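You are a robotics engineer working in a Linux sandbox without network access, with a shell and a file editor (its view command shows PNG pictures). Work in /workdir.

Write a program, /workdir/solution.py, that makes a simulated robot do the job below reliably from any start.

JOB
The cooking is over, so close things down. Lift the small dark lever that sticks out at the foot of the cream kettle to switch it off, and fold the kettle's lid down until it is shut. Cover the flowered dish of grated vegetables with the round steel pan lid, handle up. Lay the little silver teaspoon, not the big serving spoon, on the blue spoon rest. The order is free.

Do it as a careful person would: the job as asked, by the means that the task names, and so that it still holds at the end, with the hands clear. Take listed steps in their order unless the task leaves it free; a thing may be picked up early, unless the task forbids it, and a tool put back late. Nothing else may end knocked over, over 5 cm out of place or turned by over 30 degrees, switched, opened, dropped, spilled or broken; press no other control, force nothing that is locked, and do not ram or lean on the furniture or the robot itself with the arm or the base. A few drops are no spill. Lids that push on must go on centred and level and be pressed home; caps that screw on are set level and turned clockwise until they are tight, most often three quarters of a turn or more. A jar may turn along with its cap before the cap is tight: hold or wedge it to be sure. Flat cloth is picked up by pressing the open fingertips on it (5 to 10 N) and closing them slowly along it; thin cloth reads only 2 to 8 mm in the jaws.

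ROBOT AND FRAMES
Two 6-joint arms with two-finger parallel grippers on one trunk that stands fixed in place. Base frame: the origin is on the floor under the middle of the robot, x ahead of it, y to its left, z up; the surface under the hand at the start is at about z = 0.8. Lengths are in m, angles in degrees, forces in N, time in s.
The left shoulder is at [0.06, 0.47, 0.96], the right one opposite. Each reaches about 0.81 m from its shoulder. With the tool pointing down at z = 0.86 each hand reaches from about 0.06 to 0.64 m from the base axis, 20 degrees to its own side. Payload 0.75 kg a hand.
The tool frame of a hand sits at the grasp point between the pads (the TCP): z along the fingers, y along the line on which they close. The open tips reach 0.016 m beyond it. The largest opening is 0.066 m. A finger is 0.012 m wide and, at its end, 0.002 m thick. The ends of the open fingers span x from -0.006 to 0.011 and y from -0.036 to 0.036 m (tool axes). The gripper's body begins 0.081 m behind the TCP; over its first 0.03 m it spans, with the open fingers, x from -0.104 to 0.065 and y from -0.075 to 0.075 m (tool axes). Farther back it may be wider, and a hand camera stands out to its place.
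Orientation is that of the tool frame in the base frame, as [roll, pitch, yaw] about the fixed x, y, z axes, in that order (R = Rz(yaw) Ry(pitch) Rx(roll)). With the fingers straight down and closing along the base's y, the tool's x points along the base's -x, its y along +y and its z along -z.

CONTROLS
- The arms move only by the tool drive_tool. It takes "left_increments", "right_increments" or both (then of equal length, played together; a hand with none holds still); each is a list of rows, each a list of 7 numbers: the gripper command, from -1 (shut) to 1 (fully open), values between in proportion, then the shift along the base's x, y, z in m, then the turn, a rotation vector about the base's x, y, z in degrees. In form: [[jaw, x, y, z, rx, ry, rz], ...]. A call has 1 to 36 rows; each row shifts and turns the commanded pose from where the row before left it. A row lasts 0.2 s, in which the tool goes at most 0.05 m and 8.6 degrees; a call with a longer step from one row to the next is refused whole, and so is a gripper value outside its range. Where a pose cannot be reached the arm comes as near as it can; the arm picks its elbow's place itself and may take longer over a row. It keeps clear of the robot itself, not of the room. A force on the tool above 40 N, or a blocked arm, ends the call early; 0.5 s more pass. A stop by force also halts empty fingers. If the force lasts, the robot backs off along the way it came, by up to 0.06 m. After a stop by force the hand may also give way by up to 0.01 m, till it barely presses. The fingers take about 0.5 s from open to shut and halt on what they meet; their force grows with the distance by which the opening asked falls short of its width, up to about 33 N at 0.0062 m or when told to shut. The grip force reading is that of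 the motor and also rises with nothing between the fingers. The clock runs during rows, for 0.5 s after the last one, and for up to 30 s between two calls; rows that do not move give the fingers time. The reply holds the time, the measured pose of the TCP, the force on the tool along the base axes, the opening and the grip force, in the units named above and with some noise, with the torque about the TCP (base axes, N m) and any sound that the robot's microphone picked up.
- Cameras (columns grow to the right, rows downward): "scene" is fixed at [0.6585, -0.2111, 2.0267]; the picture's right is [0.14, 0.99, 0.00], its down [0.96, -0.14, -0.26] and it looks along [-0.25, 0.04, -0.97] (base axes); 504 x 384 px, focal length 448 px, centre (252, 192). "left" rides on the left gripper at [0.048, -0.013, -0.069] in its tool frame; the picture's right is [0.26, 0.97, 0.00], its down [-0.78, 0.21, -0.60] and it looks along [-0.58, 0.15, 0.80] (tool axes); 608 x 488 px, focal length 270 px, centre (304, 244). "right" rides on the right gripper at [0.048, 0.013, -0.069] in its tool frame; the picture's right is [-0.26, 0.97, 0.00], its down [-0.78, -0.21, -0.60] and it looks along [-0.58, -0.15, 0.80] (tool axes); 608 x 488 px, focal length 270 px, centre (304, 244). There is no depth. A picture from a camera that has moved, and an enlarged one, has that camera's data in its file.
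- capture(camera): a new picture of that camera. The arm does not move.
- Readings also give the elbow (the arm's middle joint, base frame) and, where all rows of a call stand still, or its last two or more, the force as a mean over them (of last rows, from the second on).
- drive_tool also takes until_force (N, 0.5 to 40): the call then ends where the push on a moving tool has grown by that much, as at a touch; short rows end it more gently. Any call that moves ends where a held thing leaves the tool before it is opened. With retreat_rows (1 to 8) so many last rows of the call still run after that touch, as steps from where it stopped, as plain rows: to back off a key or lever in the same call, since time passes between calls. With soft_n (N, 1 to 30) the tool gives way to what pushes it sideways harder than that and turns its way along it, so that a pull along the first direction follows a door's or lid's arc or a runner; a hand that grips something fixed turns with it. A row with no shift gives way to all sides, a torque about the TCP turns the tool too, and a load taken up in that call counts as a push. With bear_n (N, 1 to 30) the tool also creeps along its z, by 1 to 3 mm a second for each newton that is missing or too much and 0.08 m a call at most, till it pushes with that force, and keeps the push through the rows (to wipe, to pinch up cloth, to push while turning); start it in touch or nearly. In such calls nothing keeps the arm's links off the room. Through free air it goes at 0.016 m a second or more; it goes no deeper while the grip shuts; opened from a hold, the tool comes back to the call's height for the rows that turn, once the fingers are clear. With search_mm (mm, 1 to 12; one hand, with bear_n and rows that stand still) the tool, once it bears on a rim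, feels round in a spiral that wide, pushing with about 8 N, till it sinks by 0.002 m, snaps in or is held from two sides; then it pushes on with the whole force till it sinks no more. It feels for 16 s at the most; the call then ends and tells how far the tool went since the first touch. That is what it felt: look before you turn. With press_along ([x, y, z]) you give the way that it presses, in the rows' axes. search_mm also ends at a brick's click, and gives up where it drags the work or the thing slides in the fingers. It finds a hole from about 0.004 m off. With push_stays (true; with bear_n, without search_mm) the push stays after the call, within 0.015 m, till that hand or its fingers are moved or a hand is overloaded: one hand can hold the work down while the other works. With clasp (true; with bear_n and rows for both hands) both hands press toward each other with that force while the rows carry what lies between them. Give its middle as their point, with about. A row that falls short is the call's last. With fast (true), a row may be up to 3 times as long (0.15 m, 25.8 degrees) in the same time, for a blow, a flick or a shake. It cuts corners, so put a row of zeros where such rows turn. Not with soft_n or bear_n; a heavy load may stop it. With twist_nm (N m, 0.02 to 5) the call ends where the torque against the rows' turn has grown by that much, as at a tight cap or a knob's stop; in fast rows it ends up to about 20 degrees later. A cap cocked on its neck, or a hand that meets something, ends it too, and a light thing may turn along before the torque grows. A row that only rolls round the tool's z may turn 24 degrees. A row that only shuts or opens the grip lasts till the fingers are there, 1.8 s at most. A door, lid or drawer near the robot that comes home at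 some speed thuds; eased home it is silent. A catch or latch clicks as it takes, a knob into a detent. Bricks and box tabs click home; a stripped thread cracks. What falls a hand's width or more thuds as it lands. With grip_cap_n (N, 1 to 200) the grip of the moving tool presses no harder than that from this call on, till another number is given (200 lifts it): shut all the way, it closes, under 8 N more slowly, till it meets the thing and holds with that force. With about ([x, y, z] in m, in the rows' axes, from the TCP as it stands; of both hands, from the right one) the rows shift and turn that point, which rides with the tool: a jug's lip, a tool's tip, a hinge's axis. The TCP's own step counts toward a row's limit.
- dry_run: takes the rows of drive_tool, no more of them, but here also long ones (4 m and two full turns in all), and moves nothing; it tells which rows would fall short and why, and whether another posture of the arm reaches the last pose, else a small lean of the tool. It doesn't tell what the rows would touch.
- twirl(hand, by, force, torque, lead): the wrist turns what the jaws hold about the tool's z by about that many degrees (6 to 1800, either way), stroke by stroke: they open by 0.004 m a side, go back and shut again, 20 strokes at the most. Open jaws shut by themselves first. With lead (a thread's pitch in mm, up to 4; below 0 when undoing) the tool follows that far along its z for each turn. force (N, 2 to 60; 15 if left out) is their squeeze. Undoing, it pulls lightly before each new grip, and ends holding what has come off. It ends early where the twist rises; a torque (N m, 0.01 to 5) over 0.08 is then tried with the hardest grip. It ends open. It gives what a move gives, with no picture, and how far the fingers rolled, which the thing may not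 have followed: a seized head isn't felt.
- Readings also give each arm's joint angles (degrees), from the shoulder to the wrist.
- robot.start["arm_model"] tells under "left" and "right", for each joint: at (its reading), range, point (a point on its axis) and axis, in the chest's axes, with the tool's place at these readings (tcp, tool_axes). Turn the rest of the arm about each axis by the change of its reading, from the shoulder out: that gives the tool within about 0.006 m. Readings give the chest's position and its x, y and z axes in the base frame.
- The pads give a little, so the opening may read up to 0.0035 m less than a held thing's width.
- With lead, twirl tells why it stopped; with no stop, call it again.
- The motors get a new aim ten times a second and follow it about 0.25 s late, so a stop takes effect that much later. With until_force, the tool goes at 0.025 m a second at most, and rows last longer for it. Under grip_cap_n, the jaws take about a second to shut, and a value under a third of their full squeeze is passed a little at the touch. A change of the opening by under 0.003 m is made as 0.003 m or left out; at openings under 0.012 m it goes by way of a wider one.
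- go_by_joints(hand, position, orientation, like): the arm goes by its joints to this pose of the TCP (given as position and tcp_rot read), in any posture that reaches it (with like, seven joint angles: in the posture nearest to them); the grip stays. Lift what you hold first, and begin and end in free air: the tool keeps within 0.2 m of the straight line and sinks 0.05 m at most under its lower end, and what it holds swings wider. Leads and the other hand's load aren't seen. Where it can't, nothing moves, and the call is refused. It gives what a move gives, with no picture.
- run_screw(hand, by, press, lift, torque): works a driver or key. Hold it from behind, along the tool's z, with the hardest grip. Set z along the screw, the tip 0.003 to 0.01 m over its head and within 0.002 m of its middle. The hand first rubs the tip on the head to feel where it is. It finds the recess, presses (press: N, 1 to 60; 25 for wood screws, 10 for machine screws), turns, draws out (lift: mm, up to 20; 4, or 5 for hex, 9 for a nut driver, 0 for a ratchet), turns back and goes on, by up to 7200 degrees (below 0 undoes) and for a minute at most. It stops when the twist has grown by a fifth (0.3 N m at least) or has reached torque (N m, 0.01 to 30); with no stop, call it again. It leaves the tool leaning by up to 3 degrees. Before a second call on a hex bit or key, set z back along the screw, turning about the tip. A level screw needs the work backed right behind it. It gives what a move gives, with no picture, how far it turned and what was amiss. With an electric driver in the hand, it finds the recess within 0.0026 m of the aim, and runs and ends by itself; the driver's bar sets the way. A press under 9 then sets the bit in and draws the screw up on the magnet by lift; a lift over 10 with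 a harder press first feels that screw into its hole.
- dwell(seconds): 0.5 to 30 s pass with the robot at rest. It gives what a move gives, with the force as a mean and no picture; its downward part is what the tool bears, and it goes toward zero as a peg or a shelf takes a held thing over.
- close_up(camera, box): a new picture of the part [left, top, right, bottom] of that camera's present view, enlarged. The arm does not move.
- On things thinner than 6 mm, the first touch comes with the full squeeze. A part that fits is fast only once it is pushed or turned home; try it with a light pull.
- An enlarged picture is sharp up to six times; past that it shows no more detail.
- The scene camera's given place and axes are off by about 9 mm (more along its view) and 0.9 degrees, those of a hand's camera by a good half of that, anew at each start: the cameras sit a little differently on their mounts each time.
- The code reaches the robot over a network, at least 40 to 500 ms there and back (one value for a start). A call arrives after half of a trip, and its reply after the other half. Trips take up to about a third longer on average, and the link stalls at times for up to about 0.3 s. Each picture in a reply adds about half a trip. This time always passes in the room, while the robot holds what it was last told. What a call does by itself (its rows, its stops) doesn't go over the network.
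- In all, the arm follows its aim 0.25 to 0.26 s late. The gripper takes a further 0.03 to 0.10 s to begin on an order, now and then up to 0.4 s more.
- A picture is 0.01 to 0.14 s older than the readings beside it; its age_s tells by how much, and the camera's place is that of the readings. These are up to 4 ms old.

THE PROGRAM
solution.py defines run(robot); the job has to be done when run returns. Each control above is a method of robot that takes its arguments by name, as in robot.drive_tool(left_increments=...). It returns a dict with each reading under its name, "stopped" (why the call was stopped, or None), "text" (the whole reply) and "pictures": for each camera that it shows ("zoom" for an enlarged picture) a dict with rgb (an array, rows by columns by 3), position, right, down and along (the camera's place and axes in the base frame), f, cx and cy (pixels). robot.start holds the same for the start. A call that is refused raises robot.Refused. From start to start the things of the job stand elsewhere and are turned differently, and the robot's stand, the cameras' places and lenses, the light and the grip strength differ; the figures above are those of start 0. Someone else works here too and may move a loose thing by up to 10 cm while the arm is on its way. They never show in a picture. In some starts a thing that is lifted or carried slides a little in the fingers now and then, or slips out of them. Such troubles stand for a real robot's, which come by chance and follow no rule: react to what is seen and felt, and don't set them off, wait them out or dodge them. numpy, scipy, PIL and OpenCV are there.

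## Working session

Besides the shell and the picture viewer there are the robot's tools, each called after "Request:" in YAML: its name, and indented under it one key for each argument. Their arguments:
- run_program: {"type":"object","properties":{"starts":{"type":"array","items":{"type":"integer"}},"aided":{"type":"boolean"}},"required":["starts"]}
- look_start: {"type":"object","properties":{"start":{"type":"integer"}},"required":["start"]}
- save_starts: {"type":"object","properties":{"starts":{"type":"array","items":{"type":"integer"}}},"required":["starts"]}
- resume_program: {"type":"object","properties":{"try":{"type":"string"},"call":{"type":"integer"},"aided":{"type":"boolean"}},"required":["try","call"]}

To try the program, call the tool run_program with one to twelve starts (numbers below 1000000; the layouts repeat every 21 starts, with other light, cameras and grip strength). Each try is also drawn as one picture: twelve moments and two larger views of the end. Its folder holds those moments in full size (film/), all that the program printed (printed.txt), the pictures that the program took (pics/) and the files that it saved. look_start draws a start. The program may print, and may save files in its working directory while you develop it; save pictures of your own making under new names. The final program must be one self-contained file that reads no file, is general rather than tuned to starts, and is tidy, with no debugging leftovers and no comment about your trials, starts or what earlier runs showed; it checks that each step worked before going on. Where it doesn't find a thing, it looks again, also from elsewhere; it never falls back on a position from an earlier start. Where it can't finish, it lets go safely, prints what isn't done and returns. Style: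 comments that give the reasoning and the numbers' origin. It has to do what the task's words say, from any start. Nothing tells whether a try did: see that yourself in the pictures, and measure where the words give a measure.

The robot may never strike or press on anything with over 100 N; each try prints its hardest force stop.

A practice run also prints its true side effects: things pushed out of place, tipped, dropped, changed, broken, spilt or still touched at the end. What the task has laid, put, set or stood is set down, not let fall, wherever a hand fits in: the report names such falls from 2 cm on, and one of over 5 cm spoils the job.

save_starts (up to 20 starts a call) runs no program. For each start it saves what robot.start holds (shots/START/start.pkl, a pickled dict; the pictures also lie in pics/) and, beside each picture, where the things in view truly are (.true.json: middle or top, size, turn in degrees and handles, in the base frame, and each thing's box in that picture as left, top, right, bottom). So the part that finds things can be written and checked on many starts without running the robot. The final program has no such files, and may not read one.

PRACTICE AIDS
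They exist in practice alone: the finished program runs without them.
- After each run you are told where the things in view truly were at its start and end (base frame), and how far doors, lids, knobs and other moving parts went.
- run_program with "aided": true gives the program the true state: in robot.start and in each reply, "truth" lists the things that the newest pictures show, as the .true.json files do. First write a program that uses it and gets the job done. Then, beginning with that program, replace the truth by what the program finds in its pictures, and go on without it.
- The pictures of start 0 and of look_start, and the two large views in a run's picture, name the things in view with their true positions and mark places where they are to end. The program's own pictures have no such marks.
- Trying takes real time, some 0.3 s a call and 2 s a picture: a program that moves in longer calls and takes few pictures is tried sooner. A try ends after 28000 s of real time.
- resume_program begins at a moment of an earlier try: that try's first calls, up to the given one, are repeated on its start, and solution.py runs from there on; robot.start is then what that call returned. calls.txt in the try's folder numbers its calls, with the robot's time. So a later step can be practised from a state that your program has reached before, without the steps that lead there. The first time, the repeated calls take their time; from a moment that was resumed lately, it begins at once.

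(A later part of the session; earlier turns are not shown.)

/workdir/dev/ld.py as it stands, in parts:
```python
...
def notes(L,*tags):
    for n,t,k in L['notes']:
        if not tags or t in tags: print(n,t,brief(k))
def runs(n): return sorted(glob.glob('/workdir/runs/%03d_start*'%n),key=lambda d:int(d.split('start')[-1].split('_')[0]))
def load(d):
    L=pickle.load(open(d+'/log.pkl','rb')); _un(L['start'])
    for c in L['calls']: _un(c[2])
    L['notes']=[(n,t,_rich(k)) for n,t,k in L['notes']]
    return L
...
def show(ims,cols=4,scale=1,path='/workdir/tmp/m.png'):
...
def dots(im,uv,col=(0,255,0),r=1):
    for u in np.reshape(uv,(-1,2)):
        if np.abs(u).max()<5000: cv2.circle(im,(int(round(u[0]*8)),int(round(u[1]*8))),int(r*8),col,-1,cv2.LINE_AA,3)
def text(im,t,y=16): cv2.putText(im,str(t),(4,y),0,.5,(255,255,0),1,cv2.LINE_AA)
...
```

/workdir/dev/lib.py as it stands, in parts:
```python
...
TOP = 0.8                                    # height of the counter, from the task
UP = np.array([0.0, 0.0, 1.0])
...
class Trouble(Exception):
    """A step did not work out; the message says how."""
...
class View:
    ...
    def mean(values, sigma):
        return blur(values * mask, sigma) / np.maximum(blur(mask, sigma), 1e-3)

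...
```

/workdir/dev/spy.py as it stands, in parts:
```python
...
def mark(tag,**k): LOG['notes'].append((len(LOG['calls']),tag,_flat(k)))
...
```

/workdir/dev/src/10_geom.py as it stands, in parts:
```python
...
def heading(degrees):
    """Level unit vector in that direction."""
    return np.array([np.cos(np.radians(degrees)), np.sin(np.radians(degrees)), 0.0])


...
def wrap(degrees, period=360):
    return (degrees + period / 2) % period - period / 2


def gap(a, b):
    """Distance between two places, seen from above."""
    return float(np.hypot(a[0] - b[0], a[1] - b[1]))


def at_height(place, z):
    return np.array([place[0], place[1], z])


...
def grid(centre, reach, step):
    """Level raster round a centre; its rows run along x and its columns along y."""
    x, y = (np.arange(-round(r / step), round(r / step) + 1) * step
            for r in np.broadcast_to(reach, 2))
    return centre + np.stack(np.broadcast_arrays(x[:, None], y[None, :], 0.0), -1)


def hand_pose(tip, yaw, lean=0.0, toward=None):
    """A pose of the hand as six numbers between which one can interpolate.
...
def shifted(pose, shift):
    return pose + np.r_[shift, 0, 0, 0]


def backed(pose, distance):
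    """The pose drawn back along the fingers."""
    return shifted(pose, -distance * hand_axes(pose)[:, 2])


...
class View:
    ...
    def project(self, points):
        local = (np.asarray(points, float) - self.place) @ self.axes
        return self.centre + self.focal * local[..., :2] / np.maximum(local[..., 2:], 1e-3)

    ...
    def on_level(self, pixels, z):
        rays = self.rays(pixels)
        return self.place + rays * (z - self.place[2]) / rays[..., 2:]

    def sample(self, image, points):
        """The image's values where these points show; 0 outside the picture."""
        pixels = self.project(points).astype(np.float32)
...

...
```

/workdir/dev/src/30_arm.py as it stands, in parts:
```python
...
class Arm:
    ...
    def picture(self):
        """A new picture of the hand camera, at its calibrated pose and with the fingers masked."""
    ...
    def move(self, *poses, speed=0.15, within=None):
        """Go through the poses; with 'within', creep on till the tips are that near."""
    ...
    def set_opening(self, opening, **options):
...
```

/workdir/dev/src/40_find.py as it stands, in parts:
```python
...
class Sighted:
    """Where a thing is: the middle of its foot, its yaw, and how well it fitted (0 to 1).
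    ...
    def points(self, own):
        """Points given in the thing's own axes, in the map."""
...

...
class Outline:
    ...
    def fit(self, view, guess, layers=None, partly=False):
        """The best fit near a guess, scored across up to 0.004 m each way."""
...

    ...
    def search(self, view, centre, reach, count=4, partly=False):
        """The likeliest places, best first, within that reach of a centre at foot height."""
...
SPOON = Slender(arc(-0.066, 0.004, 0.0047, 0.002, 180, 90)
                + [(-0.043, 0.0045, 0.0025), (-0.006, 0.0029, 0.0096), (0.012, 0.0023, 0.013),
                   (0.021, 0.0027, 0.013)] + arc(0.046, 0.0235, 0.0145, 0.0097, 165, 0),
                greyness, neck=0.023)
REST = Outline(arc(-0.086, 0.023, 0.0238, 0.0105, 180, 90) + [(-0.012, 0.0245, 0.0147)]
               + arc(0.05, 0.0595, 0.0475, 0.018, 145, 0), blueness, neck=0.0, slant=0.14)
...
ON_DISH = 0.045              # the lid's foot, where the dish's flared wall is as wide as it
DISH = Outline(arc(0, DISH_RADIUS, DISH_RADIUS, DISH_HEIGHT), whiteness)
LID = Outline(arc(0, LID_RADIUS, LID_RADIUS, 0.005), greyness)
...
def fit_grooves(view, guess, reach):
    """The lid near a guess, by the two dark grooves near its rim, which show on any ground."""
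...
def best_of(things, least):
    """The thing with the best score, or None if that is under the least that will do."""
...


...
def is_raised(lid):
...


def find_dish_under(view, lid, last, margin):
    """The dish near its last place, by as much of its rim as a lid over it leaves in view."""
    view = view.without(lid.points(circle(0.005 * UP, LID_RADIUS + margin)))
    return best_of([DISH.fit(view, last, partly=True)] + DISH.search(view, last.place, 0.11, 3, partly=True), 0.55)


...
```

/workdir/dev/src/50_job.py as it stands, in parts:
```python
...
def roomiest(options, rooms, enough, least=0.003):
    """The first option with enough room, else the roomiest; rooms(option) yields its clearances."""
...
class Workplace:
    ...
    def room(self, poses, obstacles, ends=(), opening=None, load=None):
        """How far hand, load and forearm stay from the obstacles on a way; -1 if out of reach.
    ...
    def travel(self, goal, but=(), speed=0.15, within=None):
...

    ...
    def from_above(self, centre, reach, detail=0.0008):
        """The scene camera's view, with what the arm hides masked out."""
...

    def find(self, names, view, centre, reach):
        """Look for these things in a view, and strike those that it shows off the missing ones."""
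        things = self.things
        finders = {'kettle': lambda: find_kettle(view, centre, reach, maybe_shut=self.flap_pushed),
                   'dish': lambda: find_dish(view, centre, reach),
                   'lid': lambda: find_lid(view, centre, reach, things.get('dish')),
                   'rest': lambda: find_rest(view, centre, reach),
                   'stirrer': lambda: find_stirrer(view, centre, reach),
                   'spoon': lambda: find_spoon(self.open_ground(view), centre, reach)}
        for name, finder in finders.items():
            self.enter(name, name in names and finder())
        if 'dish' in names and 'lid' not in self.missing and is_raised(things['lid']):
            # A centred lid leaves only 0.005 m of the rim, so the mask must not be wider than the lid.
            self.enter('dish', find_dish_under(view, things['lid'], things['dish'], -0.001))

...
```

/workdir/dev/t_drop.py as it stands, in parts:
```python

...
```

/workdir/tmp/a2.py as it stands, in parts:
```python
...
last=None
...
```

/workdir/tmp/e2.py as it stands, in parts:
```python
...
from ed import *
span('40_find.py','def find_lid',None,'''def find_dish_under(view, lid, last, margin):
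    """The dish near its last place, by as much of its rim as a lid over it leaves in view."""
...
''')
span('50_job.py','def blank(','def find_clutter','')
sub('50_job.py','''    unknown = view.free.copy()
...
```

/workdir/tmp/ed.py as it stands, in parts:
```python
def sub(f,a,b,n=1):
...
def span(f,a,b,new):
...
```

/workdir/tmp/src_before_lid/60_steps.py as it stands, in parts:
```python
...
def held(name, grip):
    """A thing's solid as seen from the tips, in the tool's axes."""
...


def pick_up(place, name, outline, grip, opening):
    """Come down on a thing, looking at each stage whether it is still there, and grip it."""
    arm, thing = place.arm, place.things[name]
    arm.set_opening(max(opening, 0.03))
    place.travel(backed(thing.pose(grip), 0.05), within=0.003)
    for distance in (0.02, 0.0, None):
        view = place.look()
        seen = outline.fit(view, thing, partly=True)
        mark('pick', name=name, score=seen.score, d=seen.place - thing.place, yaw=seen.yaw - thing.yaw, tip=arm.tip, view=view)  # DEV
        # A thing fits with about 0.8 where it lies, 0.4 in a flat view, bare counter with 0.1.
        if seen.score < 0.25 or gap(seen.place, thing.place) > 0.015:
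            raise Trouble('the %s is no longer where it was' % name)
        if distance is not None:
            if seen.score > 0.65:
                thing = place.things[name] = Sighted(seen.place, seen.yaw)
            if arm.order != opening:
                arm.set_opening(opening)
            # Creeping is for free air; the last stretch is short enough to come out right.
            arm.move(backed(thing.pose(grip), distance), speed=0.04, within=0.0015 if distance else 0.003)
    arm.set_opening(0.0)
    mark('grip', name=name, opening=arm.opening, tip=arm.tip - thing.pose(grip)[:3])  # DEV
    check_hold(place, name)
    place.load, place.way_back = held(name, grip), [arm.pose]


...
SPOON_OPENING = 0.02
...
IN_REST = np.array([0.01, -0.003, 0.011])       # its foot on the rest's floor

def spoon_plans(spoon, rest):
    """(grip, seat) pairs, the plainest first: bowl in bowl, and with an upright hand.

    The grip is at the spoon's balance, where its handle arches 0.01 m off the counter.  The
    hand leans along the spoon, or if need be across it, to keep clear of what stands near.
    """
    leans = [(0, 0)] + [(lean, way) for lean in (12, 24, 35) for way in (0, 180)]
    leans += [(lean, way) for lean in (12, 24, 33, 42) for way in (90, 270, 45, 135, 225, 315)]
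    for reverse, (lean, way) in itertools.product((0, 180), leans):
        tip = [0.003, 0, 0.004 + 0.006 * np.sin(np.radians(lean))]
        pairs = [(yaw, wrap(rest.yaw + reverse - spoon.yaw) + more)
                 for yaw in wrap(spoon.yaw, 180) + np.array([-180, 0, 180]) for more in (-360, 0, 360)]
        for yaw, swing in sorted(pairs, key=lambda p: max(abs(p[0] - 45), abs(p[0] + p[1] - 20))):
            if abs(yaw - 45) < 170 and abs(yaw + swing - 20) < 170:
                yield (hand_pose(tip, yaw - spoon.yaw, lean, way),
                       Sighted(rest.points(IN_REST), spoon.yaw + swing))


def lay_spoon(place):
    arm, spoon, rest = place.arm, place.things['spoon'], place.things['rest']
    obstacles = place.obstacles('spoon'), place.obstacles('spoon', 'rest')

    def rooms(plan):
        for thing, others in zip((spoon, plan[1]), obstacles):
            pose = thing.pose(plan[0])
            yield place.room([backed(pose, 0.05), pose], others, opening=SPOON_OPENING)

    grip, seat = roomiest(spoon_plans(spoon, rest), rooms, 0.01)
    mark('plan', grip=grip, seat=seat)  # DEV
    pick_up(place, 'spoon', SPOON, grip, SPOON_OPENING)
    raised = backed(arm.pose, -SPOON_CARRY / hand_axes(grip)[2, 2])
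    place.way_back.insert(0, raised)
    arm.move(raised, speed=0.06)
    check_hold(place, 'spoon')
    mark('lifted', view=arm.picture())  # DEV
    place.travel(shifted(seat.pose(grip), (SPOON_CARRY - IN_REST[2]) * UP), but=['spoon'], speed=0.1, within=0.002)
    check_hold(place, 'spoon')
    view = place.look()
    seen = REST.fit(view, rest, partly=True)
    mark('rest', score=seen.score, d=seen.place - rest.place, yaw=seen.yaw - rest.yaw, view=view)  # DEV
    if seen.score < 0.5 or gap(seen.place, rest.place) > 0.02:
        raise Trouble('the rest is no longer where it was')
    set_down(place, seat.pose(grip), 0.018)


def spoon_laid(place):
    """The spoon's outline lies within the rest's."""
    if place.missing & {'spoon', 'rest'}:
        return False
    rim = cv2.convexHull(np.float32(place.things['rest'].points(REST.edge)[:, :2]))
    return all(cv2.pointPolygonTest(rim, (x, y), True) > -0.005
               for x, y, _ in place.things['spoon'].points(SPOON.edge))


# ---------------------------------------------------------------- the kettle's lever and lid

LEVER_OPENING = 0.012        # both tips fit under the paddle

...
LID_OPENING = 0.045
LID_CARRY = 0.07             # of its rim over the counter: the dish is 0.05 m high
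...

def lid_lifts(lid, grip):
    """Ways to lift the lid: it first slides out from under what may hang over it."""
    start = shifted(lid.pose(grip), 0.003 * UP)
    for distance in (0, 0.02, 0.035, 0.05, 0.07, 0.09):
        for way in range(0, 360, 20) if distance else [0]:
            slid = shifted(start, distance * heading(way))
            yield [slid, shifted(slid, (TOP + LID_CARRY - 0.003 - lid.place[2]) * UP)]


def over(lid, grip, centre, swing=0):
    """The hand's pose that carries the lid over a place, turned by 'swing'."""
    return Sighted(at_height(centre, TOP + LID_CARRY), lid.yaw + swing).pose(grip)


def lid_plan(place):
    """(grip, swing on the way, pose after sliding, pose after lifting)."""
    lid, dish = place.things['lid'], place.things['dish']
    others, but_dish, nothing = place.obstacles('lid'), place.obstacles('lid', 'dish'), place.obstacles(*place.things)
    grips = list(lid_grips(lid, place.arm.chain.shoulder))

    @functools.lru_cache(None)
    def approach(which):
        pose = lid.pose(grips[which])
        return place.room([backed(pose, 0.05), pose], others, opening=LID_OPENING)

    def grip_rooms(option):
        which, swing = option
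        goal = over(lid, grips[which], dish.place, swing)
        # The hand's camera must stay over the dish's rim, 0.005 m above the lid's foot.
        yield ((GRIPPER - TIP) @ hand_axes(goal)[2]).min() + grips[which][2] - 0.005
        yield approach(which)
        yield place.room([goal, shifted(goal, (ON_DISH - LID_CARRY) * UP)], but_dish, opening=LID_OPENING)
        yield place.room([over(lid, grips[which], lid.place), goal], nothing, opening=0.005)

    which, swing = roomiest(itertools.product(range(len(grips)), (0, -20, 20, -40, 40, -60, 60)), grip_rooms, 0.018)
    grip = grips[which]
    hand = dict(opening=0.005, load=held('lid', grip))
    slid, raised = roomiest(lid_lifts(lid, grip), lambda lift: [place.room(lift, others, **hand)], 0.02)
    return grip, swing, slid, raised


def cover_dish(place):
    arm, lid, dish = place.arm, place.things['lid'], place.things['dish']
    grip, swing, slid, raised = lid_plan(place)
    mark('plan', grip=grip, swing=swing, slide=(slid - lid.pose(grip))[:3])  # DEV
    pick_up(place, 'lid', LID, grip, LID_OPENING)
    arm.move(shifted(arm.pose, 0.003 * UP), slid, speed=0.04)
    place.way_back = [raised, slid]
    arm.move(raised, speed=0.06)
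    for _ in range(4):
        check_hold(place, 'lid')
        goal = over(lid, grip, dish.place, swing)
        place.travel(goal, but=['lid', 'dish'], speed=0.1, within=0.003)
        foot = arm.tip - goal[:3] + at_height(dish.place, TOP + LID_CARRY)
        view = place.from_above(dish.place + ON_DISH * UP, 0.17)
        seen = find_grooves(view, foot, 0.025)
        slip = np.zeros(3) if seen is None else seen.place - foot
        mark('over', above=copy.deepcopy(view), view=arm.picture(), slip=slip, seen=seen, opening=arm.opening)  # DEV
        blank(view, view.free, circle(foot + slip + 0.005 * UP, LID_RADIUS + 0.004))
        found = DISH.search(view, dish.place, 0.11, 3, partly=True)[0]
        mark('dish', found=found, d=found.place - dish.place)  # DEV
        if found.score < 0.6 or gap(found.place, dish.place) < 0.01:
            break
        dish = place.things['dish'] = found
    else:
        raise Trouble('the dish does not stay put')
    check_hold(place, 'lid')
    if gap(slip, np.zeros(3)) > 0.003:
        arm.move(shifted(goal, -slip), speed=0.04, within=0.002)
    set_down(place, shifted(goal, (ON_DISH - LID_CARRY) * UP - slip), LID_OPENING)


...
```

```bash
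cd /workdir && cat > tmp/e3.py <<'E'
import sys; sys.path.insert(0,'tmp')
from ed import *
sub('50_job.py',"things['dish'], -0.001)","things['dish'], -0.003)")
span('60_steps.py','def pick_up','''    arm.set_opening(0.0)
    mark('grip' ''' .rstrip(),'''def look_again(place, name, outline):
    """Make sure with the hand camera that a thing is still there, and refine its place."""
    thing, view = place.things[name], place.look()
    seen = outline.fit(view, thing, partly=True)
    mark('pick', name=name, score=seen.score, d=seen.place - thing.place, yaw=seen.yaw - thing.yaw, tip=place.arm.tip, view=view)  # DEV
    # A thing fits with about 0.8 where it lies, 0.4 in a flat view, bare counter with 0.1.
    if seen.score < 0.25 or gap(seen.place, thing.place) > 0.015:
        raise Trouble('the %s is no longer where it was' % name)
    if seen.score > 0.65:
        place.things[name] = Sighted(seen.place, seen.yaw)


def pick_up(place, name, grip, opening, outline):
    """Come down on a thing, looking at each stage whether it is still there, and grip it.

    A thing that has fallen onto another has no outline to go by, as its height is unsure;
    it is taken where the view from above has it.
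    """
    arm = place.arm
    look = functools.partial(look_again, place, name, outline) if outline else place.look
    arm.set_opening(max(opening, 0.03))
    place.travel(backed(place.things[name].pose(grip), 0.05), within=0.003)
    # Creeping is for free air; the last stretch is short enough to come out right.
    for distance, within in ((0.02, 0.0015), (0.0, 0.003)):
        look()
        if arm.order != opening:
            arm.set_opening(opening)
        arm.move(backed(place.things[name].pose(grip), distance), speed=0.04, within=within)
    look()
''')
sub('60_steps.py',"tip=arm.tip - thing.pose(grip)[:3])","tip=arm.tip - place.things[name].pose(grip)[:3])")
span('60_steps.py','def spoon_plans','''    raised = backed(arm.pose''','''def depths_in_rest(spoon, rest):
    """How far the points of the spoon's outline lie within the rest's, seen from above."""
    rim = cv2.convexHull(np.float32(rest.points(REST.edge)[:, :2]))
    return np.array([cv2.pointPolygonTest(rim, (x, y), True) for x, y, _ in spoon.points(SPOON.edge)])


def spoon_plans(spoon, rest, stations):
    """(grip, seat) pairs, the plainest first: bowl in bowl, and with an upright hand.

    The hand leans along the spoon, or if need be across it, to keep clear of what stands near.
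    """
    leans = [(0, 0)] + [(lean, way) for lean in (12, 24, 35) for way in (0, 180)]
    leans += [(lean, way) for lean in (12, 24, 33, 42) for way in (90, 270, 45, 135, 225, 315)]
    for reverse, (lean, way), station in itertools.product((0, 180), leans, stations):
        tip = [station, 0, 0.004 + 0.006 * np.sin(np.radians(lean))]
        pairs = [(yaw, wrap(rest.yaw + reverse - spoon.yaw) + more)
                 for yaw in wrap(spoon.yaw, 180) + np.array([-180, 0, 180]) for more in (-360, 0, 360)]
        for yaw, swing in sorted(pairs, key=lambda p: max(abs(p[0] - 45), abs(p[0] + p[1] - 20))):
            if abs(yaw - 45) < 170 and abs(yaw + swing - 20) < 170:
                yield (hand_pose(tip, yaw - spoon.yaw, lean, way),
                       Sighted(rest.points(IN_REST), spoon.yaw + swing))


def lay_spoon(place):
    arm, spoon, rest = place.arm, place.things['spoon'], place.things['rest']
    obstacles = place.obstacles('spoon'), place.obstacles('spoon', 'rest')
    # The grip is at the spoon's balance, where its handle arches 0.01 m off the counter.  A
    # spoon that has fallen across the rest's rim is off the counter wherever it sticks out.
    across = np.mean(depths_in_rest(spoon, rest) > 0.003) > 0.15
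    stations = (0.003, -0.015, 0.018, -0.03, -0.045, -0.058) if across else (0.003,)

    def rooms(plan):
        for thing, others in zip((spoon, plan[1]), obstacles):
            pose = thing.pose(plan[0])
            yield place.room([pose, backed(pose, 0.05)], others, opening=SPOON_OPENING)

    grip, seat = roomiest(spoon_plans(spoon, rest, stations), rooms, 0.01)
    mark('plan', grip=grip, seat=seat, across=across)  # DEV
    pick_up(place, 'spoon', grip, SPOON_OPENING, None if across else SPOON)
''')
span('60_steps.py','''    rim = cv2.convexHull(np.float32(place.things['rest']''','''

# ---------------------------------------------------------------- the kettle's lever''','''    return depths_in_rest(place.things['spoon'], place.things['rest']).min() > -0.005
''')
span('60_steps.py','def lid_lifts','def lid_plan','''def over(lid, grip, centre, swing=0):
    """The hand's pose that carries the lid level over a place, turned by 'swing'."""
    return Sighted(at_height(centre, TOP + LID_CARRY), lid.yaw + swing).pose(grip)


def lid_lifts(lid, grip):
    """Ways to lift the lid: it first slides out from under what may hang over it."""
    for distance in (0, 0.02, 0.035, 0.05, 0.07, 0.09):
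        for way in range(0, 360, 20) if distance else [0]:
            slide = distance * heading(way)
            yield [shifted(lid.pose(grip), slide + 0.003 * UP), over(lid, grip, lid.place + slide)]


''')
sub('60_steps.py','''    grip = grips[which]
    hand = dict(opening=0.005, load=held('lid', grip))
    slid, raised = roomiest(lid_lifts(lid, grip), lambda lift: [place.room(lift, others, **hand)], 0.02)
    return grip, swing, slid, raised
''','''    grip, lifts = grips[which], lid_lifts(lid, grips[which])
    if is_raised(lid):
        # It lies on the dish, which a slide would drag along.
        return grip, swing, *next(lifts)
    hand = dict(opening=0.005, load=held('lid', grip))
    return grip, swing, *roomiest(lifts, lambda lift: [place.room(lift, others, **hand)], 0.02)
''')
sub('60_steps.py',"pick_up(place, 'lid', LID, grip, LID_OPENING)","pick_up(place, 'lid', grip, LID_OPENING, None if is_raised(lid) else LID)")
span('60_steps.py','''        foot = arm.tip - goal[:3]''','''    else:
        raise Trouble('the dish does not''','''        foot = Sighted(arm.tip - goal[:3] + at_height(dish.place, TOP + LID_CARRY))
        view = place.from_above(dish.place + ON_DISH * UP, 0.17)
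        # The lid may have slid in the fingers; where the hand hides its grooves, it is taken not to have.
        seen = best_of([fit_grooves(view, foot, 0.025)], 0.15) or foot
        slip = seen.place - foot.place
        mark('over', above=copy.deepcopy(view), view=arm.picture(), slip=slip, seen=seen, opening=arm.opening)  # DEV
        found = find_dish_under(view, seen, dish, 0.004)
        mark('dish', found=found, d=found and found.place - dish.place)  # DEV
        if not found or gap(found.place, dish.place) < 0.01:
            break
        dish = place.things['dish'] = found
''')
sub('40_find.py',"3, partly=True), 0.55)","3, partly=True), 0.6)")
E
python3 tmp/e3.py && dev/build.sh dev/t_drop.py && python3 tmp/a2.py | cut -c1-110 && sed -n 1,45p dev/src/60_steps.py
```

```text
1849 solution.py
9 /012_start0 (0.460 -0.190 0.845 y43 s0.56) tilt0 | under 0.95 moved 0.0001 gap 0.0002 | plain None 2.0s
19 /012_start5 (0.432 -0.148 0.845 y45 s0.49) tilt0 | under 0.96 moved 0.0050 gap 0.0063 | plain None 1.8s
24 /012_start7 (0.451 -0.141 0.845 y44 s0.43) tilt0 | under 0.99 moved 0.0001 gap 0.0032 | plain None 2.0s
30 012_start11 (0.515 -0.194 0.845 y45 s0.63) tilt0 | under 0.99 moved 0.0000 gap 0.0007 | plain None 2.0s
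35 012_start18 (0.445 -0.199 0.845 y44 s0.53) tilt0 | under 1.00 moved 0.0001 gap 0.0020 | plain None 1.9s
40 012_start19 (0.450 -0.156 0.845 y45 s0.52) tilt0 | under 0.99 moved 0.0000 gap 0.0009 | plain None 2.0s
46 /013_start0 (0.460 -0.191 0.845 y46 s0.55) tilt0 | under 0.97 moved 0.0001 gap 0.0003 | plain None 1.6s
51 /013_start1 (0.426 -0.116 0.845 y66 s0.51) tilt0 | under 0.99 moved 0.0000 gap 0.0015 | plain None 1.5s
57 /013_start3 (0.511 -0.193 0.845 y44 s0.53) tilt0 | under 1.00 moved 0.0000 gap 0.0023 | plain None 1.6s
62 /013_start5 (0.432 -0.148 0.845 y65 s0.51) tilt0 | under 0.96 moved 0.0000 gap 0.0005 | plain None 1.6s
68 /013_start6 (0.479 -0.157 0.845 y66 s0.51) tilt0 | under 0.94 moved 0.0001 gap 0.0005 | plain None 1.9s
73 /013_start8 (0.452 -0.139 0.845 y44 s0.56) tilt0 | under 0.98 moved 0.0001 gap 0.0013 | plain None 1.8s
79 /013_start9 (0.464 -0.097 0.845 y24 s0.50) tilt0 | under 0.99 moved 0.0001 gap 0.0019 | plain None 2.4s
86 013_start10 (0.468 -0.196 0.845 y44 s0.67) tilt0 | under 1.00 moved 0.0000 gap 0.0034 | plain None 2.1s
91 013_start12 (0.470 -0.181 0.845 y66 s0.49) tilt0 | under 1.00 moved 0.0001 gap 0.0019 | plain None 1.6s
96 013_start13 (0.448 -0.173 0.845 y61 s0.60) tilt0 | under 0.99 moved 0.0001 gap 0.0027 | plain None 1.6s
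101 013_start14 (0.457 -0.135 0.845 y62 s0.53) tilt0 | under 0.93 moved 0.0032 gap 0.0040 | plain None 1.7s
103 /014_start2 (0.557 -0.174 0.829 y32 s0.53) tilt23 | under 1.00 moved 0.0001 gap 0.1364 | plain 0.81 0.0002
105 /014_start4 (0.567 -0.213 0.830 y47 s0.31) tilt23 | under 0.88 moved 0.0002 gap 0.1333 | plain 0.72 0.0002
107 014_start15 (0.594 -0.240 0.827 y39 s0.23) tilt21 | under 1.00 moved 0.0001 gap 0.1385 | plain 0.84 0.0002
109 014_start16 (0.527 -0.186 0.848 y43 s0.51) tilt0 | under 1.00 moved 0.0000 gap 0.0748 | plain None 1.9s
111 014_start17 (0.578 -0.264 0.828 y51 s0.28) tilt22 | under 1.00 moved 0.0000 gap 0.1319 | plain 0.81 0.0002
113 014_start20 (0.486 -0.155 0.846 y45 s0.45) tilt0 | under 0.98 moved 0.0003 gap 0.0329 | plain None 1.7s
115 014_start21 (0.609 -0.264 0.828 y49 s0.28) tilt22 | under 0.94 moved 0.0003 gap 0.1404 | plain 0.79 0.0003
117 014_start26 (0.513 -0.202 0.848 y54 s0.68) tilt0 | under 1.00 moved 0.0001 gap 0.0681 | plain None 1.8s
# ---------------------------------------------------------------- picking up and setting down

def held(name, grip):
    """A thing's solid as seen from the tips, in the tool's axes."""
    return (SOLIDS[name] - grip[:3]) @ hand_axes(grip)


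def look_again(place, name, outline):
    """Make sure with the hand camera that a thing is still there, and refine its place."""
    thing, view = place.things[name], place.look()
    seen = outline.fit(view, thing, partly=True)
    mark('pick', name=name, score=seen.score, d=seen.place - thing.place, yaw=seen.yaw - thing.yaw, tip=place.arm.tip, view=view)  # DEV
    # A thing fits with about 0.8 where it lies, 0.4 in a flat view, bare counter with 0.1.
    if seen.score < 0.25 or gap(seen.place, thing.place) > 0.015:
        raise Trouble('the %s is no longer where it was' % name)
    if seen.score > 0.65:
        place.things[name] = Sighted(seen.place, seen.yaw)


def pick_up(place, name, grip, opening, outline):
    """Come down on a thing, looking at each stage whether it is still there, and grip it.

    A thing that has fallen onto another has no outline to go by, as its height is unsure;
    it is taken where the view from above has it.
    """
    arm = place.arm
    look = functools.partial(look_again, place, name, outline) if outline else place.look
    arm.set_opening(max(opening, 0.03))
    place.travel(backed(place.things[name].pose(grip), 0.05), within=0.003)
    # Creeping is for free air; the last stretch is short enough to come out right.
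    for distance, within in ((0.02, 0.0015), (0.0, 0.003)):
        look()
        if arm.order != opening:
            arm.set_opening(opening)
        arm.move(backed(place.things[name].pose(grip), distance), speed=0.04, within=within)
    look()
    arm.set_opening(0.0)
    mark('grip', name=name, opening=arm.opening, tip=arm.tip - place.things[name].pose(grip)[:3])  # DEV
    check_hold(place, name)
    place.load, place.way_back = held(name, grip), [arm.pose]


def check_hold(place, name):
    # Empty jaws read 0; the spoon's handle and the lid's strap read 0.005.
    if place.arm.opening < 0.001:
```

```bash
cd /workdir && cat > tmp/e4.py <<'E'
import sys; sys.path.insert(0,'tmp')
from ed import *
sub('60_steps.py',"place.room([pose, backed(pose, 0.05)], others, opening=SPOON_OPENING)","place.room([backed(pose, 0.05), pose], others, opening=SPOON_OPENING)")
sub('40_find.py',"""    return best_of([DISH.fit(view, last, partly=True)] + DISH.search(view, last.place, 0.11, 3, partly=True), 0.6)""",
"""    return (best_of([DISH.fit(view, last, partly=True)], 0.8)
            or best_of(DISH.search(view, last.place, 0.11, 3, partly=True), 0.6))""")
E
python3 tmp/e4.py && dev/build.sh dev/t_drop.py && python3 tmp/a2.py | cut -c1-100 | awk '{print $1,$2,$10,$11,$12,$13,$14,$15}' | column -c 200
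```

```text
1850 solution.pybash: column: command not found
```

Request:
run_program:
  starts: [2,4,15,16,17,20,21,26]
  aided: true

```text
start 2: the program ran to its end; ended at 180 s after 113 calls; force stops 0; side effects: none; picture: runs/015_start2/film.png
truly, at the start (base frame, m): kettle switch middle [0.344, 0.075, 0.829], turned to 14.0 degrees (shut 0.0, open 14.0); kettle lid middle [0.441, 0.077, 1.072], turned to 81.7 degrees (shut 0.0, open 82.0); steel pan lid middle [0.66, -0.082, 0.817], turned -90.0 degrees; flowered bowl middle [0.46, -0.1, 0.825], turned -90.0 degrees; teaspoon middle [0.299, -0.051, 0.807], turned 111.0 degrees; spoon rest middle [0.39, -0.357, 0.814], turned -77.0 degrees; place mat middle [0.362, 0.655, 0.803], turned -90.0 degrees; kettle middle [0.44, 0.098, 0.914], turned -90.0 degrees
truly, at the end (base frame, m): kettle switch middle [0.344, 0.075, 0.829], turned to 14.0 degrees (shut 0.0, open 14.0); kettle lid middle [0.441, 0.077, 1.072], turned to 81.7 degrees (shut 0.0, open 82.0); steel pan lid middle [0.459, -0.1, 0.862], turned -54.0 degrees; flowered bowl middle [0.46, -0.1, 0.825], turned -91.0 degrees; teaspoon middle [0.38, -0.353, 0.816], turned -75.0 degrees; spoon rest middle [0.39, -0.357, 0.814], turned -77.0 degrees; place mat middle [0.362, 0.655, 0.803], turned -90.0 degrees
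truly, parts that move: kettle switch turns from 0 (shut) to 14 (open) degrees: 14 at the start, 14 to 14 on the way, 14 at the end; kettle lid turns from 0 (shut) to 82 (open) degrees: 81.7 at the start, 81.7 to 81.7 on the way, 81.7 at the end; kitchen timer dial turns from 0 (shut) to 355 (open) degrees: 0 at the start, 0 to 0 on the way, 0 at the end; small plate knob turns from 0 (shut) to -250 (open) degrees: -0 at the start, -0 to -0 on the way, -0 at the end; large plate knob turns from 0 (shut) to -250 (open) degrees: -0 at the start, -0 to -0 on the way, -0 at the end
the teaspoon on the rest: dropped on purpose 0.003 short
the dish covered: dropped on purpose 0.091 short
calls 113 pics 53 cpu 52

start 4: the program ran to its end; ended at 257 s after 139 calls; force stops 0; side effects: none; picture: runs/015_start4/film.png
truly, at the start (base frame, m): kettle switch middle [0.344, 0.025, 0.829], turned to 14.0 degrees (shut 0.0, open 14.0); kettle lid middle [0.441, 0.027, 1.072], turned to 81.7 degrees (shut 0.0, open 82.0); steel pan lid middle [0.66, -0.132, 0.817], turned -90.0 degrees; flowered bowl middle [0.46, -0.15, 0.825], turned -90.0 degrees; teaspoon middle [0.25, -0.14, 0.807], turned -102.0 degrees; spoon rest middle [0.388, -0.375, 0.814], turned 78.0 degrees; place mat middle [0.362, 0.605, 0.803], turned -90.0 degrees; kettle middle [0.44, 0.048, 0.914], turned -90.0 degrees
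truly, at the end (base frame, m): kettle switch middle [0.344, 0.025, 0.829], turned to 14.0 degrees (shut 0.0, open 14.0); kettle lid middle [0.441, 0.027, 1.072], turned to 81.7 degrees (shut 0.0, open 82.0); steel pan lid middle [0.46, -0.15, 0.862], turned -104.0 degrees; flowered bowl middle [0.46, -0.15, 0.825], turned -90.0 degrees; teaspoon middle [0.354, -0.326, 0.813], turned 116.0 degrees; spoon rest middle [0.384, -0.374, 0.814], turned 78.0 degrees; place mat middle [0.362, 0.605, 0.803], turned -90.0 degrees
truly, parts that move: kettle switch turns from 0 (shut) to 14 (open) degrees: 14 at the start, 14 to 14 on the way, 14 at the end; kettle lid turns from 0 (shut) to 82 (open) degrees: 81.7 at the start, 81.7 to 81.7 on the way, 81.7 at the end; small plate knob turns from 0 (shut) to -250 (open) degrees: -0 at the start, -0 to -0 on the way, -0 at the end; large plate knob turns from 0 (shut) to -250 (open) degrees: -0 at the start, -0 to -0 on the way, -0 at the end
the teaspoon on the rest: dropped on purpose 0.053 short
the teaspoon on the rest: the hand finds no room
the teaspoon on the rest: the hand finds no room
the dish covered: the lid is no longer where it was
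the dish covered: dropped on purpose 0.124 short
Not done: the teaspoon on the rest
calls 139 pics 71 cpu 101

start 15: the program ran to its end; ended at 260 s after 157 calls; force stops 0; side effects: none; picture: runs/015_start15/film.png
truly, at the start (base frame, m): kettle switch middle [0.344, 0.025, 0.829], turned to 14.0 degrees (shut 0.0, open 14.0); kettle lid middle [0.441, 0.027, 1.072], turned to 81.7 degrees (shut 0.0, open 82.0); steel pan lid middle [0.66, -0.132, 0.817], turned -90.0 degrees; flowered bowl middle [0.46, -0.15, 0.825], turned -90.0 degrees; teaspoon middle [0.317, -0.135, 0.807], turned 117.0 degrees; spoon rest middle [0.339, -0.396, 0.814], turned 59.0 degrees; kettle middle [0.44, 0.048, 0.914], turned -90.0 degrees; place mat middle [0.362, 0.605, 0.803], turned -90.0 degrees
truly, at the end (base frame, m): kettle switch middle [0.344, 0.025, 0.829], turned to 14.0 degrees (shut 0.0, open 14.0); kettle lid middle [0.441, 0.027, 1.072], turned to 81.7 degrees (shut 0.0, open 82.0); steel pan lid middle [0.461, -0.151, 0.862], turned -106.0 degrees; flowered bowl middle [0.46, -0.15, 0.825], turned -90.0 degrees; teaspoon middle [0.311, -0.227, 0.807], turned 119.0 degrees; spoon rest middle [0.339, -0.396, 0.814], turned 59.0 degrees; place mat middle [0.362, 0.605, 0.803], turned -90.0 degrees
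truly, parts that move: kettle switch turns from 0 (shut) to 14 (open) degrees: 14 at the start, 14 to 14 on the way, 14 at the end; kettle lid turns from 0 (shut) to 82 (open) degrees: 81.7 at the start, 81.7 to 81.7 on the way, 81.7 at the end; small plate knob turns from 0 (shut) to -250 (open) degrees: -0 at the start, -0 to -0 on the way, -0 at the end; large plate knob turns from 0 (shut) to -250 (open) degrees: -0 at the start, -0 to -0 on the way, -0 at the end
the teaspoon on the rest: the spoon is no longer where it was
the teaspoon on the rest: stopped in row 5 (right hand): the held thing left the tool
the teaspoon on the rest: stopped in row 5 (right hand): the held thing left the tool
the dish covered: stopped in row 5 (right hand): the held thing left the tool
the dish covered: dropped on purpose 0.021 short
Not done: the teaspoon on the rest
calls 157 pics 76 cpu 75

start 16: the program ran to its end; ended at 182 s after 99 calls; force stops 0; side effects: none; picture: runs/015_start16/film.png
truly, at the start (base frame, m): kettle switch middle [0.344, 0.025, 0.829], turned to 14.0 degrees (shut 0.0, open 14.0); kettle lid middle [0.441, 0.027, 1.072], turned to 81.7 degrees (shut 0.0, open 82.0); steel pan lid middle [0.66, -0.132, 0.817], turned -90.0 degrees; flowered bowl middle [0.46, -0.15, 0.825], turned -90.0 degrees; teaspoon middle [0.306, -0.17, 0.807], turned 80.0 degrees; spoon rest middle [0.354, -0.361, 0.814], turned -1.0 degrees; place mat middle [0.362, 0.605, 0.803], turned -90.0 degrees; kettle middle [0.44, 0.049, 0.914], turned -90.0 degrees
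truly, at the end (base frame, m): kettle switch middle [0.344, 0.025, 0.829], turned to 14.0 degrees (shut 0.0, open 14.0); kettle lid middle [0.441, 0.027, 1.072], turned to 81.7 degrees (shut 0.0, open 82.0); steel pan lid middle [0.46, -0.15, 0.862], turned -91.0 degrees; flowered bowl middle [0.46, -0.15, 0.825], turned -90.0 degrees; teaspoon middle [0.352, -0.34, 0.815], turned 8.0 degrees; spoon rest middle [0.354, -0.357, 0.814], turned -1.0 degrees; place mat middle [0.362, 0.605, 0.803], turned -90.0 degrees
truly, parts that move: kettle switch turns from 0 (shut) to 14 (open) degrees: 14 at the start, 14 to 14 on the way, 14 at the end; kettle lid turns from 0 (shut) to 82 (open) degrees: 81.7 at the start, 81.7 to 81.7 on the way, 81.7 at the end; small plate knob turns from 0 (shut) to -250 (open) degrees: -0 at the start, -0 to -0 on the way, -0 at the end; large plate knob turns from 0 (shut) to -250 (open) degrees: -0 at the start, -0 to -0 on the way, -0 at the end
the teaspoon on the rest: dropped on purpose 0.018 short
the dish covered: dropped on purpose 0.125 short
calls 99 pics 49 cpu 45

start 17: the program ran to its end; ended at 195 s after 121 calls; force stops 0; side effects: none; picture: runs/015_start17/film.png
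truly, at the start (base frame, m): kettle switch middle [0.344, -0.025, 0.829], turned to 14.0 degrees (shut 0.0, open 14.0); kettle lid middle [0.441, -0.023, 1.072], turned to 81.7 degrees (shut 0.0, open 82.0); steel pan lid middle [0.66, -0.182, 0.817], turned -90.0 degrees; flowered bowl middle [0.46, -0.2, 0.825], turned -90.0 degrees; teaspoon middle [0.288, -0.199, 0.807], turned -57.0 degrees; spoon rest middle [0.329, -0.42, 0.814], turned -165.0 degrees; place mat middle [0.362, 0.555, 0.803], turned -90.0 degrees; kettle middle [0.44, -0.001, 0.914], turned -90.0 degrees
truly, at the end (base frame, m): kettle switch middle [0.344, -0.025, 0.829], turned to 14.0 degrees (shut 0.0, open 14.0); kettle lid middle [0.441, -0.023, 1.072], turned to 81.7 degrees (shut 0.0, open 82.0); steel pan lid middle [0.46, -0.199, 0.862], turned -80.0 degrees; flowered bowl middle [0.46, -0.2, 0.825], turned -90.0 degrees; teaspoon middle [0.319, -0.415, 0.817], turned -166.0 degrees; spoon rest middle [0.329, -0.42, 0.814], turned -165.0 degrees; place mat middle [0.362, 0.555, 0.803], turned -90.0 degrees
truly, parts that move: kettle switch turns from 0 (shut) to 14 (open) degrees: 14 at the start, 14 to 14 on the way, 14 at the end; kettle lid turns from 0 (shut) to 82 (open) degrees: 81.7 at the start, 81.7 to 81.7 on the way, 81.7 at the end; small plate knob turns from 0 (shut) to -250 (open) degrees: -0 at the start, -0 to -0 on the way, -0 at the end; large plate knob turns from 0 (shut) to -250 (open) degrees: -0 at the start, -0 to -0 on the way, -0 at the end
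the teaspoon on the rest: dropped on purpose 0.038 short
the dish covered: dropped on purpose 0.054 short
calls 121 pics 62 cpu 57

start 20: the program ran to its end; ended at 170 s after 98 calls; force stops 0; side effects: none; picture: runs/015_start20/film.png
truly, at the start (base frame, m): kettle switch middle [0.344, 0.025, 0.829], turned to 14.0 degrees (shut 0.0, open 14.0); kettle lid middle [0.441, 0.027, 1.072], turned to 81.7 degrees (shut 0.0, open 82.0); steel pan lid middle [0.66, -0.132, 0.817], turned -90.0 degrees; flowered bowl middle [0.46, -0.15, 0.825], turned -90.0 degrees; teaspoon middle [0.265, -0.093, 0.807], turned -117.0 degrees; spoon rest middle [0.315, -0.442, 0.814], turned 33.0 degrees; place mat middle [0.362, 0.605, 0.803], turned -90.0 degrees; kettle middle [0.44, 0.049, 0.914], turned -90.0 degrees
truly, at the end (base frame, m): kettle switch middle [0.344, 0.025, 0.829], turned to 14.0 degrees (shut 0.0, open 14.0); kettle lid middle [0.441, 0.027, 1.072], turned to 81.7 degrees (shut 0.0, open 82.0); steel pan lid middle [0.46, -0.149, 0.862], turned -61.0 degrees; flowered bowl middle [0.46, -0.15, 0.825], turned -90.0 degrees; teaspoon middle [0.317, -0.419, 0.816], turned 41.0 degrees; spoon rest middle [0.313, -0.439, 0.814], turned 33.0 degrees; place mat middle [0.362, 0.605, 0.803], turned -90.0 degrees
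truly, parts that move: kettle switch turns from 0 (shut) to 14 (open) degrees: 14 at the start, 14 to 14 on the way, 14 at the end; kettle lid turns from 0 (shut) to 82 (open) degrees: 81.7 at the start, 81.7 to 81.7 on the way, 81.7 at the end; small plate knob turns from 0 (shut) to -250 (open) degrees: -0 at the start, -0 to -0 on the way, -0 at the end; large plate knob turns from 0 (shut) to -250 (open) degrees: -0 at the start, -0 to -0 on the way, -0 at the end
the teaspoon on the rest: dropped on purpose 0.015 short
the dish covered: dropped on purpose 0.094 short
calls 98 pics 49 cpu 47

start 21: the program ran to its end; ended at 196 s after 117 calls; force stops 0; side effects: none; picture: runs/015_start21/film.png
truly, at the start (base frame, m): kettle switch middle [0.344, -0.025, 0.829], turned to 14.0 degrees (shut 0.0, open 14.0); kettle lid middle [0.441, -0.023, 1.072], turned to 81.7 degrees (shut 0.0, open 82.0); steel pan lid middle [0.66, -0.182, 0.817], turned -90.0 degrees; flowered bowl middle [0.46, -0.2, 0.825], turned -90.0 degrees; teaspoon middle [0.281, -0.203, 0.807], turned -123.0 degrees; spoon rest middle [0.349, -0.418, 0.814], turned -77.0 degrees; kettle middle [0.44, -0.001, 0.914], turned -90.0 degrees; place mat middle [0.362, 0.555, 0.803], turned -90.0 degrees
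truly, at the end (base frame, m): kettle lid middle [0.441, -0.023, 1.072], turned to 81.7 degrees (shut 0.0, open 82.0); steel pan lid middle [0.46, -0.2, 0.862], turned -69.0 degrees; flowered bowl middle [0.46, -0.199, 0.825], turned -90.0 degrees; teaspoon middle [0.332, -0.367, 0.819], turned -89.0 degrees; spoon rest middle [0.349, -0.418, 0.814], turned -77.0 degrees; place mat middle [0.362, 0.555, 0.803], turned -90.0 degrees
truly, parts that move: kettle switch turns from 0 (shut) to 14 (open) degrees: 14 at the start, 14 to 14 on the way, 14 at the end; kettle lid turns from 0 (shut) to 82 (open) degrees: 81.7 at the start, 81.7 to 81.7 on the way, 81.7 at the end; small plate knob turns from 0 (shut) to -250 (open) degrees: -0 at the start, -0 to -0 on the way, -0 at the end; large plate knob turns from 0 (shut) to -250 (open) degrees: -0 at the start, -0 to -0 on the way, -0 at the end
the teaspoon on the rest: dropped on purpose 0.058 short
the teaspoon on the rest: the hand finds no room
the teaspoon on the rest: the hand finds no room
the dish covered: dropped on purpose 0.135 short
Not done: the teaspoon on the rest
calls 117 pics 63 cpu 87

start 26: the program ran to its end; ended at 157 s after 115 calls; force stops 0; side effects: none; picture: runs/015_start26/film.png
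truly, at the start (base frame, m): kettle switch middle [0.344, 0.025, 0.829], turned to 14.0 degrees (shut 0.0, open 14.0); kettle lid middle [0.441, 0.027, 1.072], turned to 81.7 degrees (shut 0.0, open 82.0); steel pan lid middle [0.66, -0.132, 0.817], turned -90.0 degrees; flowered bowl middle [0.46, -0.15, 0.825], turned -90.0 degrees; teaspoon middle [0.247, -0.137, 0.807], turned -82.0 degrees; spoon rest middle [0.33, -0.399, 0.814], turned 122.0 degrees; place mat middle [0.362, 0.605, 0.803], turned -90.0 degrees; kettle middle [0.44, 0.049, 0.914], turned -90.0 degrees
truly, at the end (base frame, m): kettle switch middle [0.344, 0.025, 0.829], turned to 14.0 degrees (shut 0.0, open 14.0); kettle lid middle [0.441, 0.027, 1.072], turned to 81.7 degrees (shut 0.0, open 82.0); steel pan lid middle [0.459, -0.149, 0.862], turned -81.0 degrees; flowered bowl middle [0.46, -0.149, 0.825], turned -92.0 degrees; teaspoon middle [0.318, -0.359, 0.821], turned 138.0 degrees; spoon rest middle [0.33, -0.399, 0.814], turned 122.0 degrees; place mat middle [0.362, 0.605, 0.803], turned -90.0 degrees
truly, parts that move: kettle switch turns from 0 (shut) to 14 (open) degrees: 14 at the start, 14 to 14 on the way, 14 at the end; kettle lid turns from 0 (shut) to 82 (open) degrees: 81.7 at the start, 81.7 to 81.7 on the way, 81.7 at the end; small plate knob turns from 0 (shut) to -250 (open) degrees: -0 at the start, -0 to -0 on the way, -0 at the end; large plate knob turns from 0 (shut) to -250 (open) degrees: -0 at the start, -0 to -0 on the way, -0 at the end
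the teaspoon on the rest: dropped on purpose 0.026 short
the dish covered: dropped on purpose 0.093 short
calls 115 pics 61 cpu 53
```

```bash
cd /workdir && cat > tmp/a4.py <<'E'
import sys; sys.path.insert(0,'dev')
from ld import *
ims=[]
for d in runs(15):
    L=load(d); S=[k for n,t,k in L['notes'] if t=='survey']
    if d.endswith('15'): notes(L,'plan','grip','trouble','pick','room')
    k=S[-1]; v=k['view']; c=k['things']['rest'].place
    g=grid(c+[0,0,.015],.13,.00066); im=np.ascontiguousarray(v.sample(v.rgb,g).astype(np.uint8)); text(im,d[-7:])
    def uv(P): 
        q=v.on_level(v.project(P),g[0,0,2]); return ((q-g[0,0])/.00066)[...,1::-1]
    dots(im,uv(k['things']['spoon'].points(SPOON.edge[::3]))); dots(im,uv(k['things']['rest'].points(REST.edge[::3])),(255,0,0))
    text(im,'%.3f'%depths_in_rest(k['things']['spoon'],k['things']['rest']).min(),36)
    ims.append(im)
show(ims,4)
E
python3 tmp/a4.py
```

```text
8 room room=0.025
10 room room=0.025
12 room room=0.025
14 room room=0.025
16 room room=0.01
16 plan grip=[0.003,0.,0.004,0.,0.,0.] seat=(0.359 -0.411 0.811 y58 s0.00) across=False
17 room room=0.025
21 pick name=spoon score=0.2723 d=[0.017,0.017,0.] yaw=-26.41 tip=[0.329,-0.155,0.854]
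21 trouble t=the spoon is no longer where it was
22 room room=0.025
30 room room=0.01
30 plan grip=[0.003,0.,0.004,0.,0.,0.] seat=(0.359 -0.411 0.811 y58 s0.00) across=False
31 room room=0.025
34 pick name=spoon score=0.7269 d=[0.,-0.001,0.] yaw=0.1851 tip=[0.32,-0.238,0.853]
39 pick name=spoon score=0.7115 d=[-0.001,0.001,0.] yaw=0.4089 tip=[0.32,-0.237,0.824]
41 pick name=spoon score=0.6958 d=[0.,-0.,0.] yaw=-0.3868 tip=[0.319,-0.238,0.804]
42 grip name=spoon opening=0.0046 tip=[-0.001,-0.001,-0.]
43 trouble t=stopped in row 5 (right hand): the held thing left the tool
44 room room=0.025
52 room room=0.01
52 plan grip=[0.003,0.,0.004,0.,0.,-0.] seat=(0.359 -0.411 0.811 y58 s0.00) across=False
53 room room=0.025
56 pick name=spoon score=0.7166 d=[0.,-0.001,0.] yaw=0.1883 tip=[0.32,-0.243,0.853]
63 pick name=spoon score=0.7378 d=[-0.,0.001,0.] yaw=0.2474 tip=[0.32,-0.246,0.824]
65 pick name=spoon score=0.7068 d=[-0.001,0.001,0.] yaw=0.2764 tip=[0.32,-0.243,0.805]
66 grip name=spoon opening=0.0046 tip=[0.,-0.,0.001]
67 trouble t=stopped in row 5 (right hand): the held thing left the tool
68 room room=0.025
76 room room=0.01715
76 room room=0.02
76 plan grip=[0.008,0.001,0.023,44.316,7.814,0.] swing=20 slide=[-0.009,-0.049,0.003]
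77 room room=0.025
80 pick name=lid score=0.8438 d=[-0.001,-0.001,0.] yaw=0 tip=[0.653,-0.176,0.86]
83 pick name=lid score=0.8244 d=[0.001,0.,0.] yaw=0 tip=[0.666,-0.163,0.838]
85 pick name=lid score=0.7408 d=[0.,0.,0.] yaw=0 tip=[0.675,-0.155,0.822]
86 grip name=lid opening=0.0052 tip=[-0.001,-0.002,-0.001]
88 trouble t=stopped in row 5 (right hand): the held thing left the tool
89 room room=0.025
97 room room=0.018
97 room room=0.02
97 plan grip=[0.007,0.,0.022,38.,0.,0.] swing=-20 slide=[-0.006,-0.034,0.003]
98 room room=0.025
105 pick name=lid score=0.936 d=[-0.001,-0.001,0.] yaw=0 tip=[0.645,-0.22,0.862]
108 pick name=lid score=0.9133 d=[0.,0.,0.] yaw=0 tip=[0.657,-0.209,0.838]
110 pick name=lid score=0.8666 d=[-0.,0.,0.] yaw=0 tip=[0.668,-0.2,0.821]
111 grip name=lid opening=0.0052 tip=[0.,0.,-0.001]
113 room room=0.014
116 trouble t=dropped on purpose 0.021 short
117 room room=0.025
125 room room=0.01549
125 plan grip=[0.007,0.,0.022,38.,0.,0.] swing=0 slide=[0.,0.,0.003]
126 room room=0.025
136 grip name=lid opening=0.0052 tip=[0.,-0.001,0.001]
138 room room=0.014
149 room room=0.025
```

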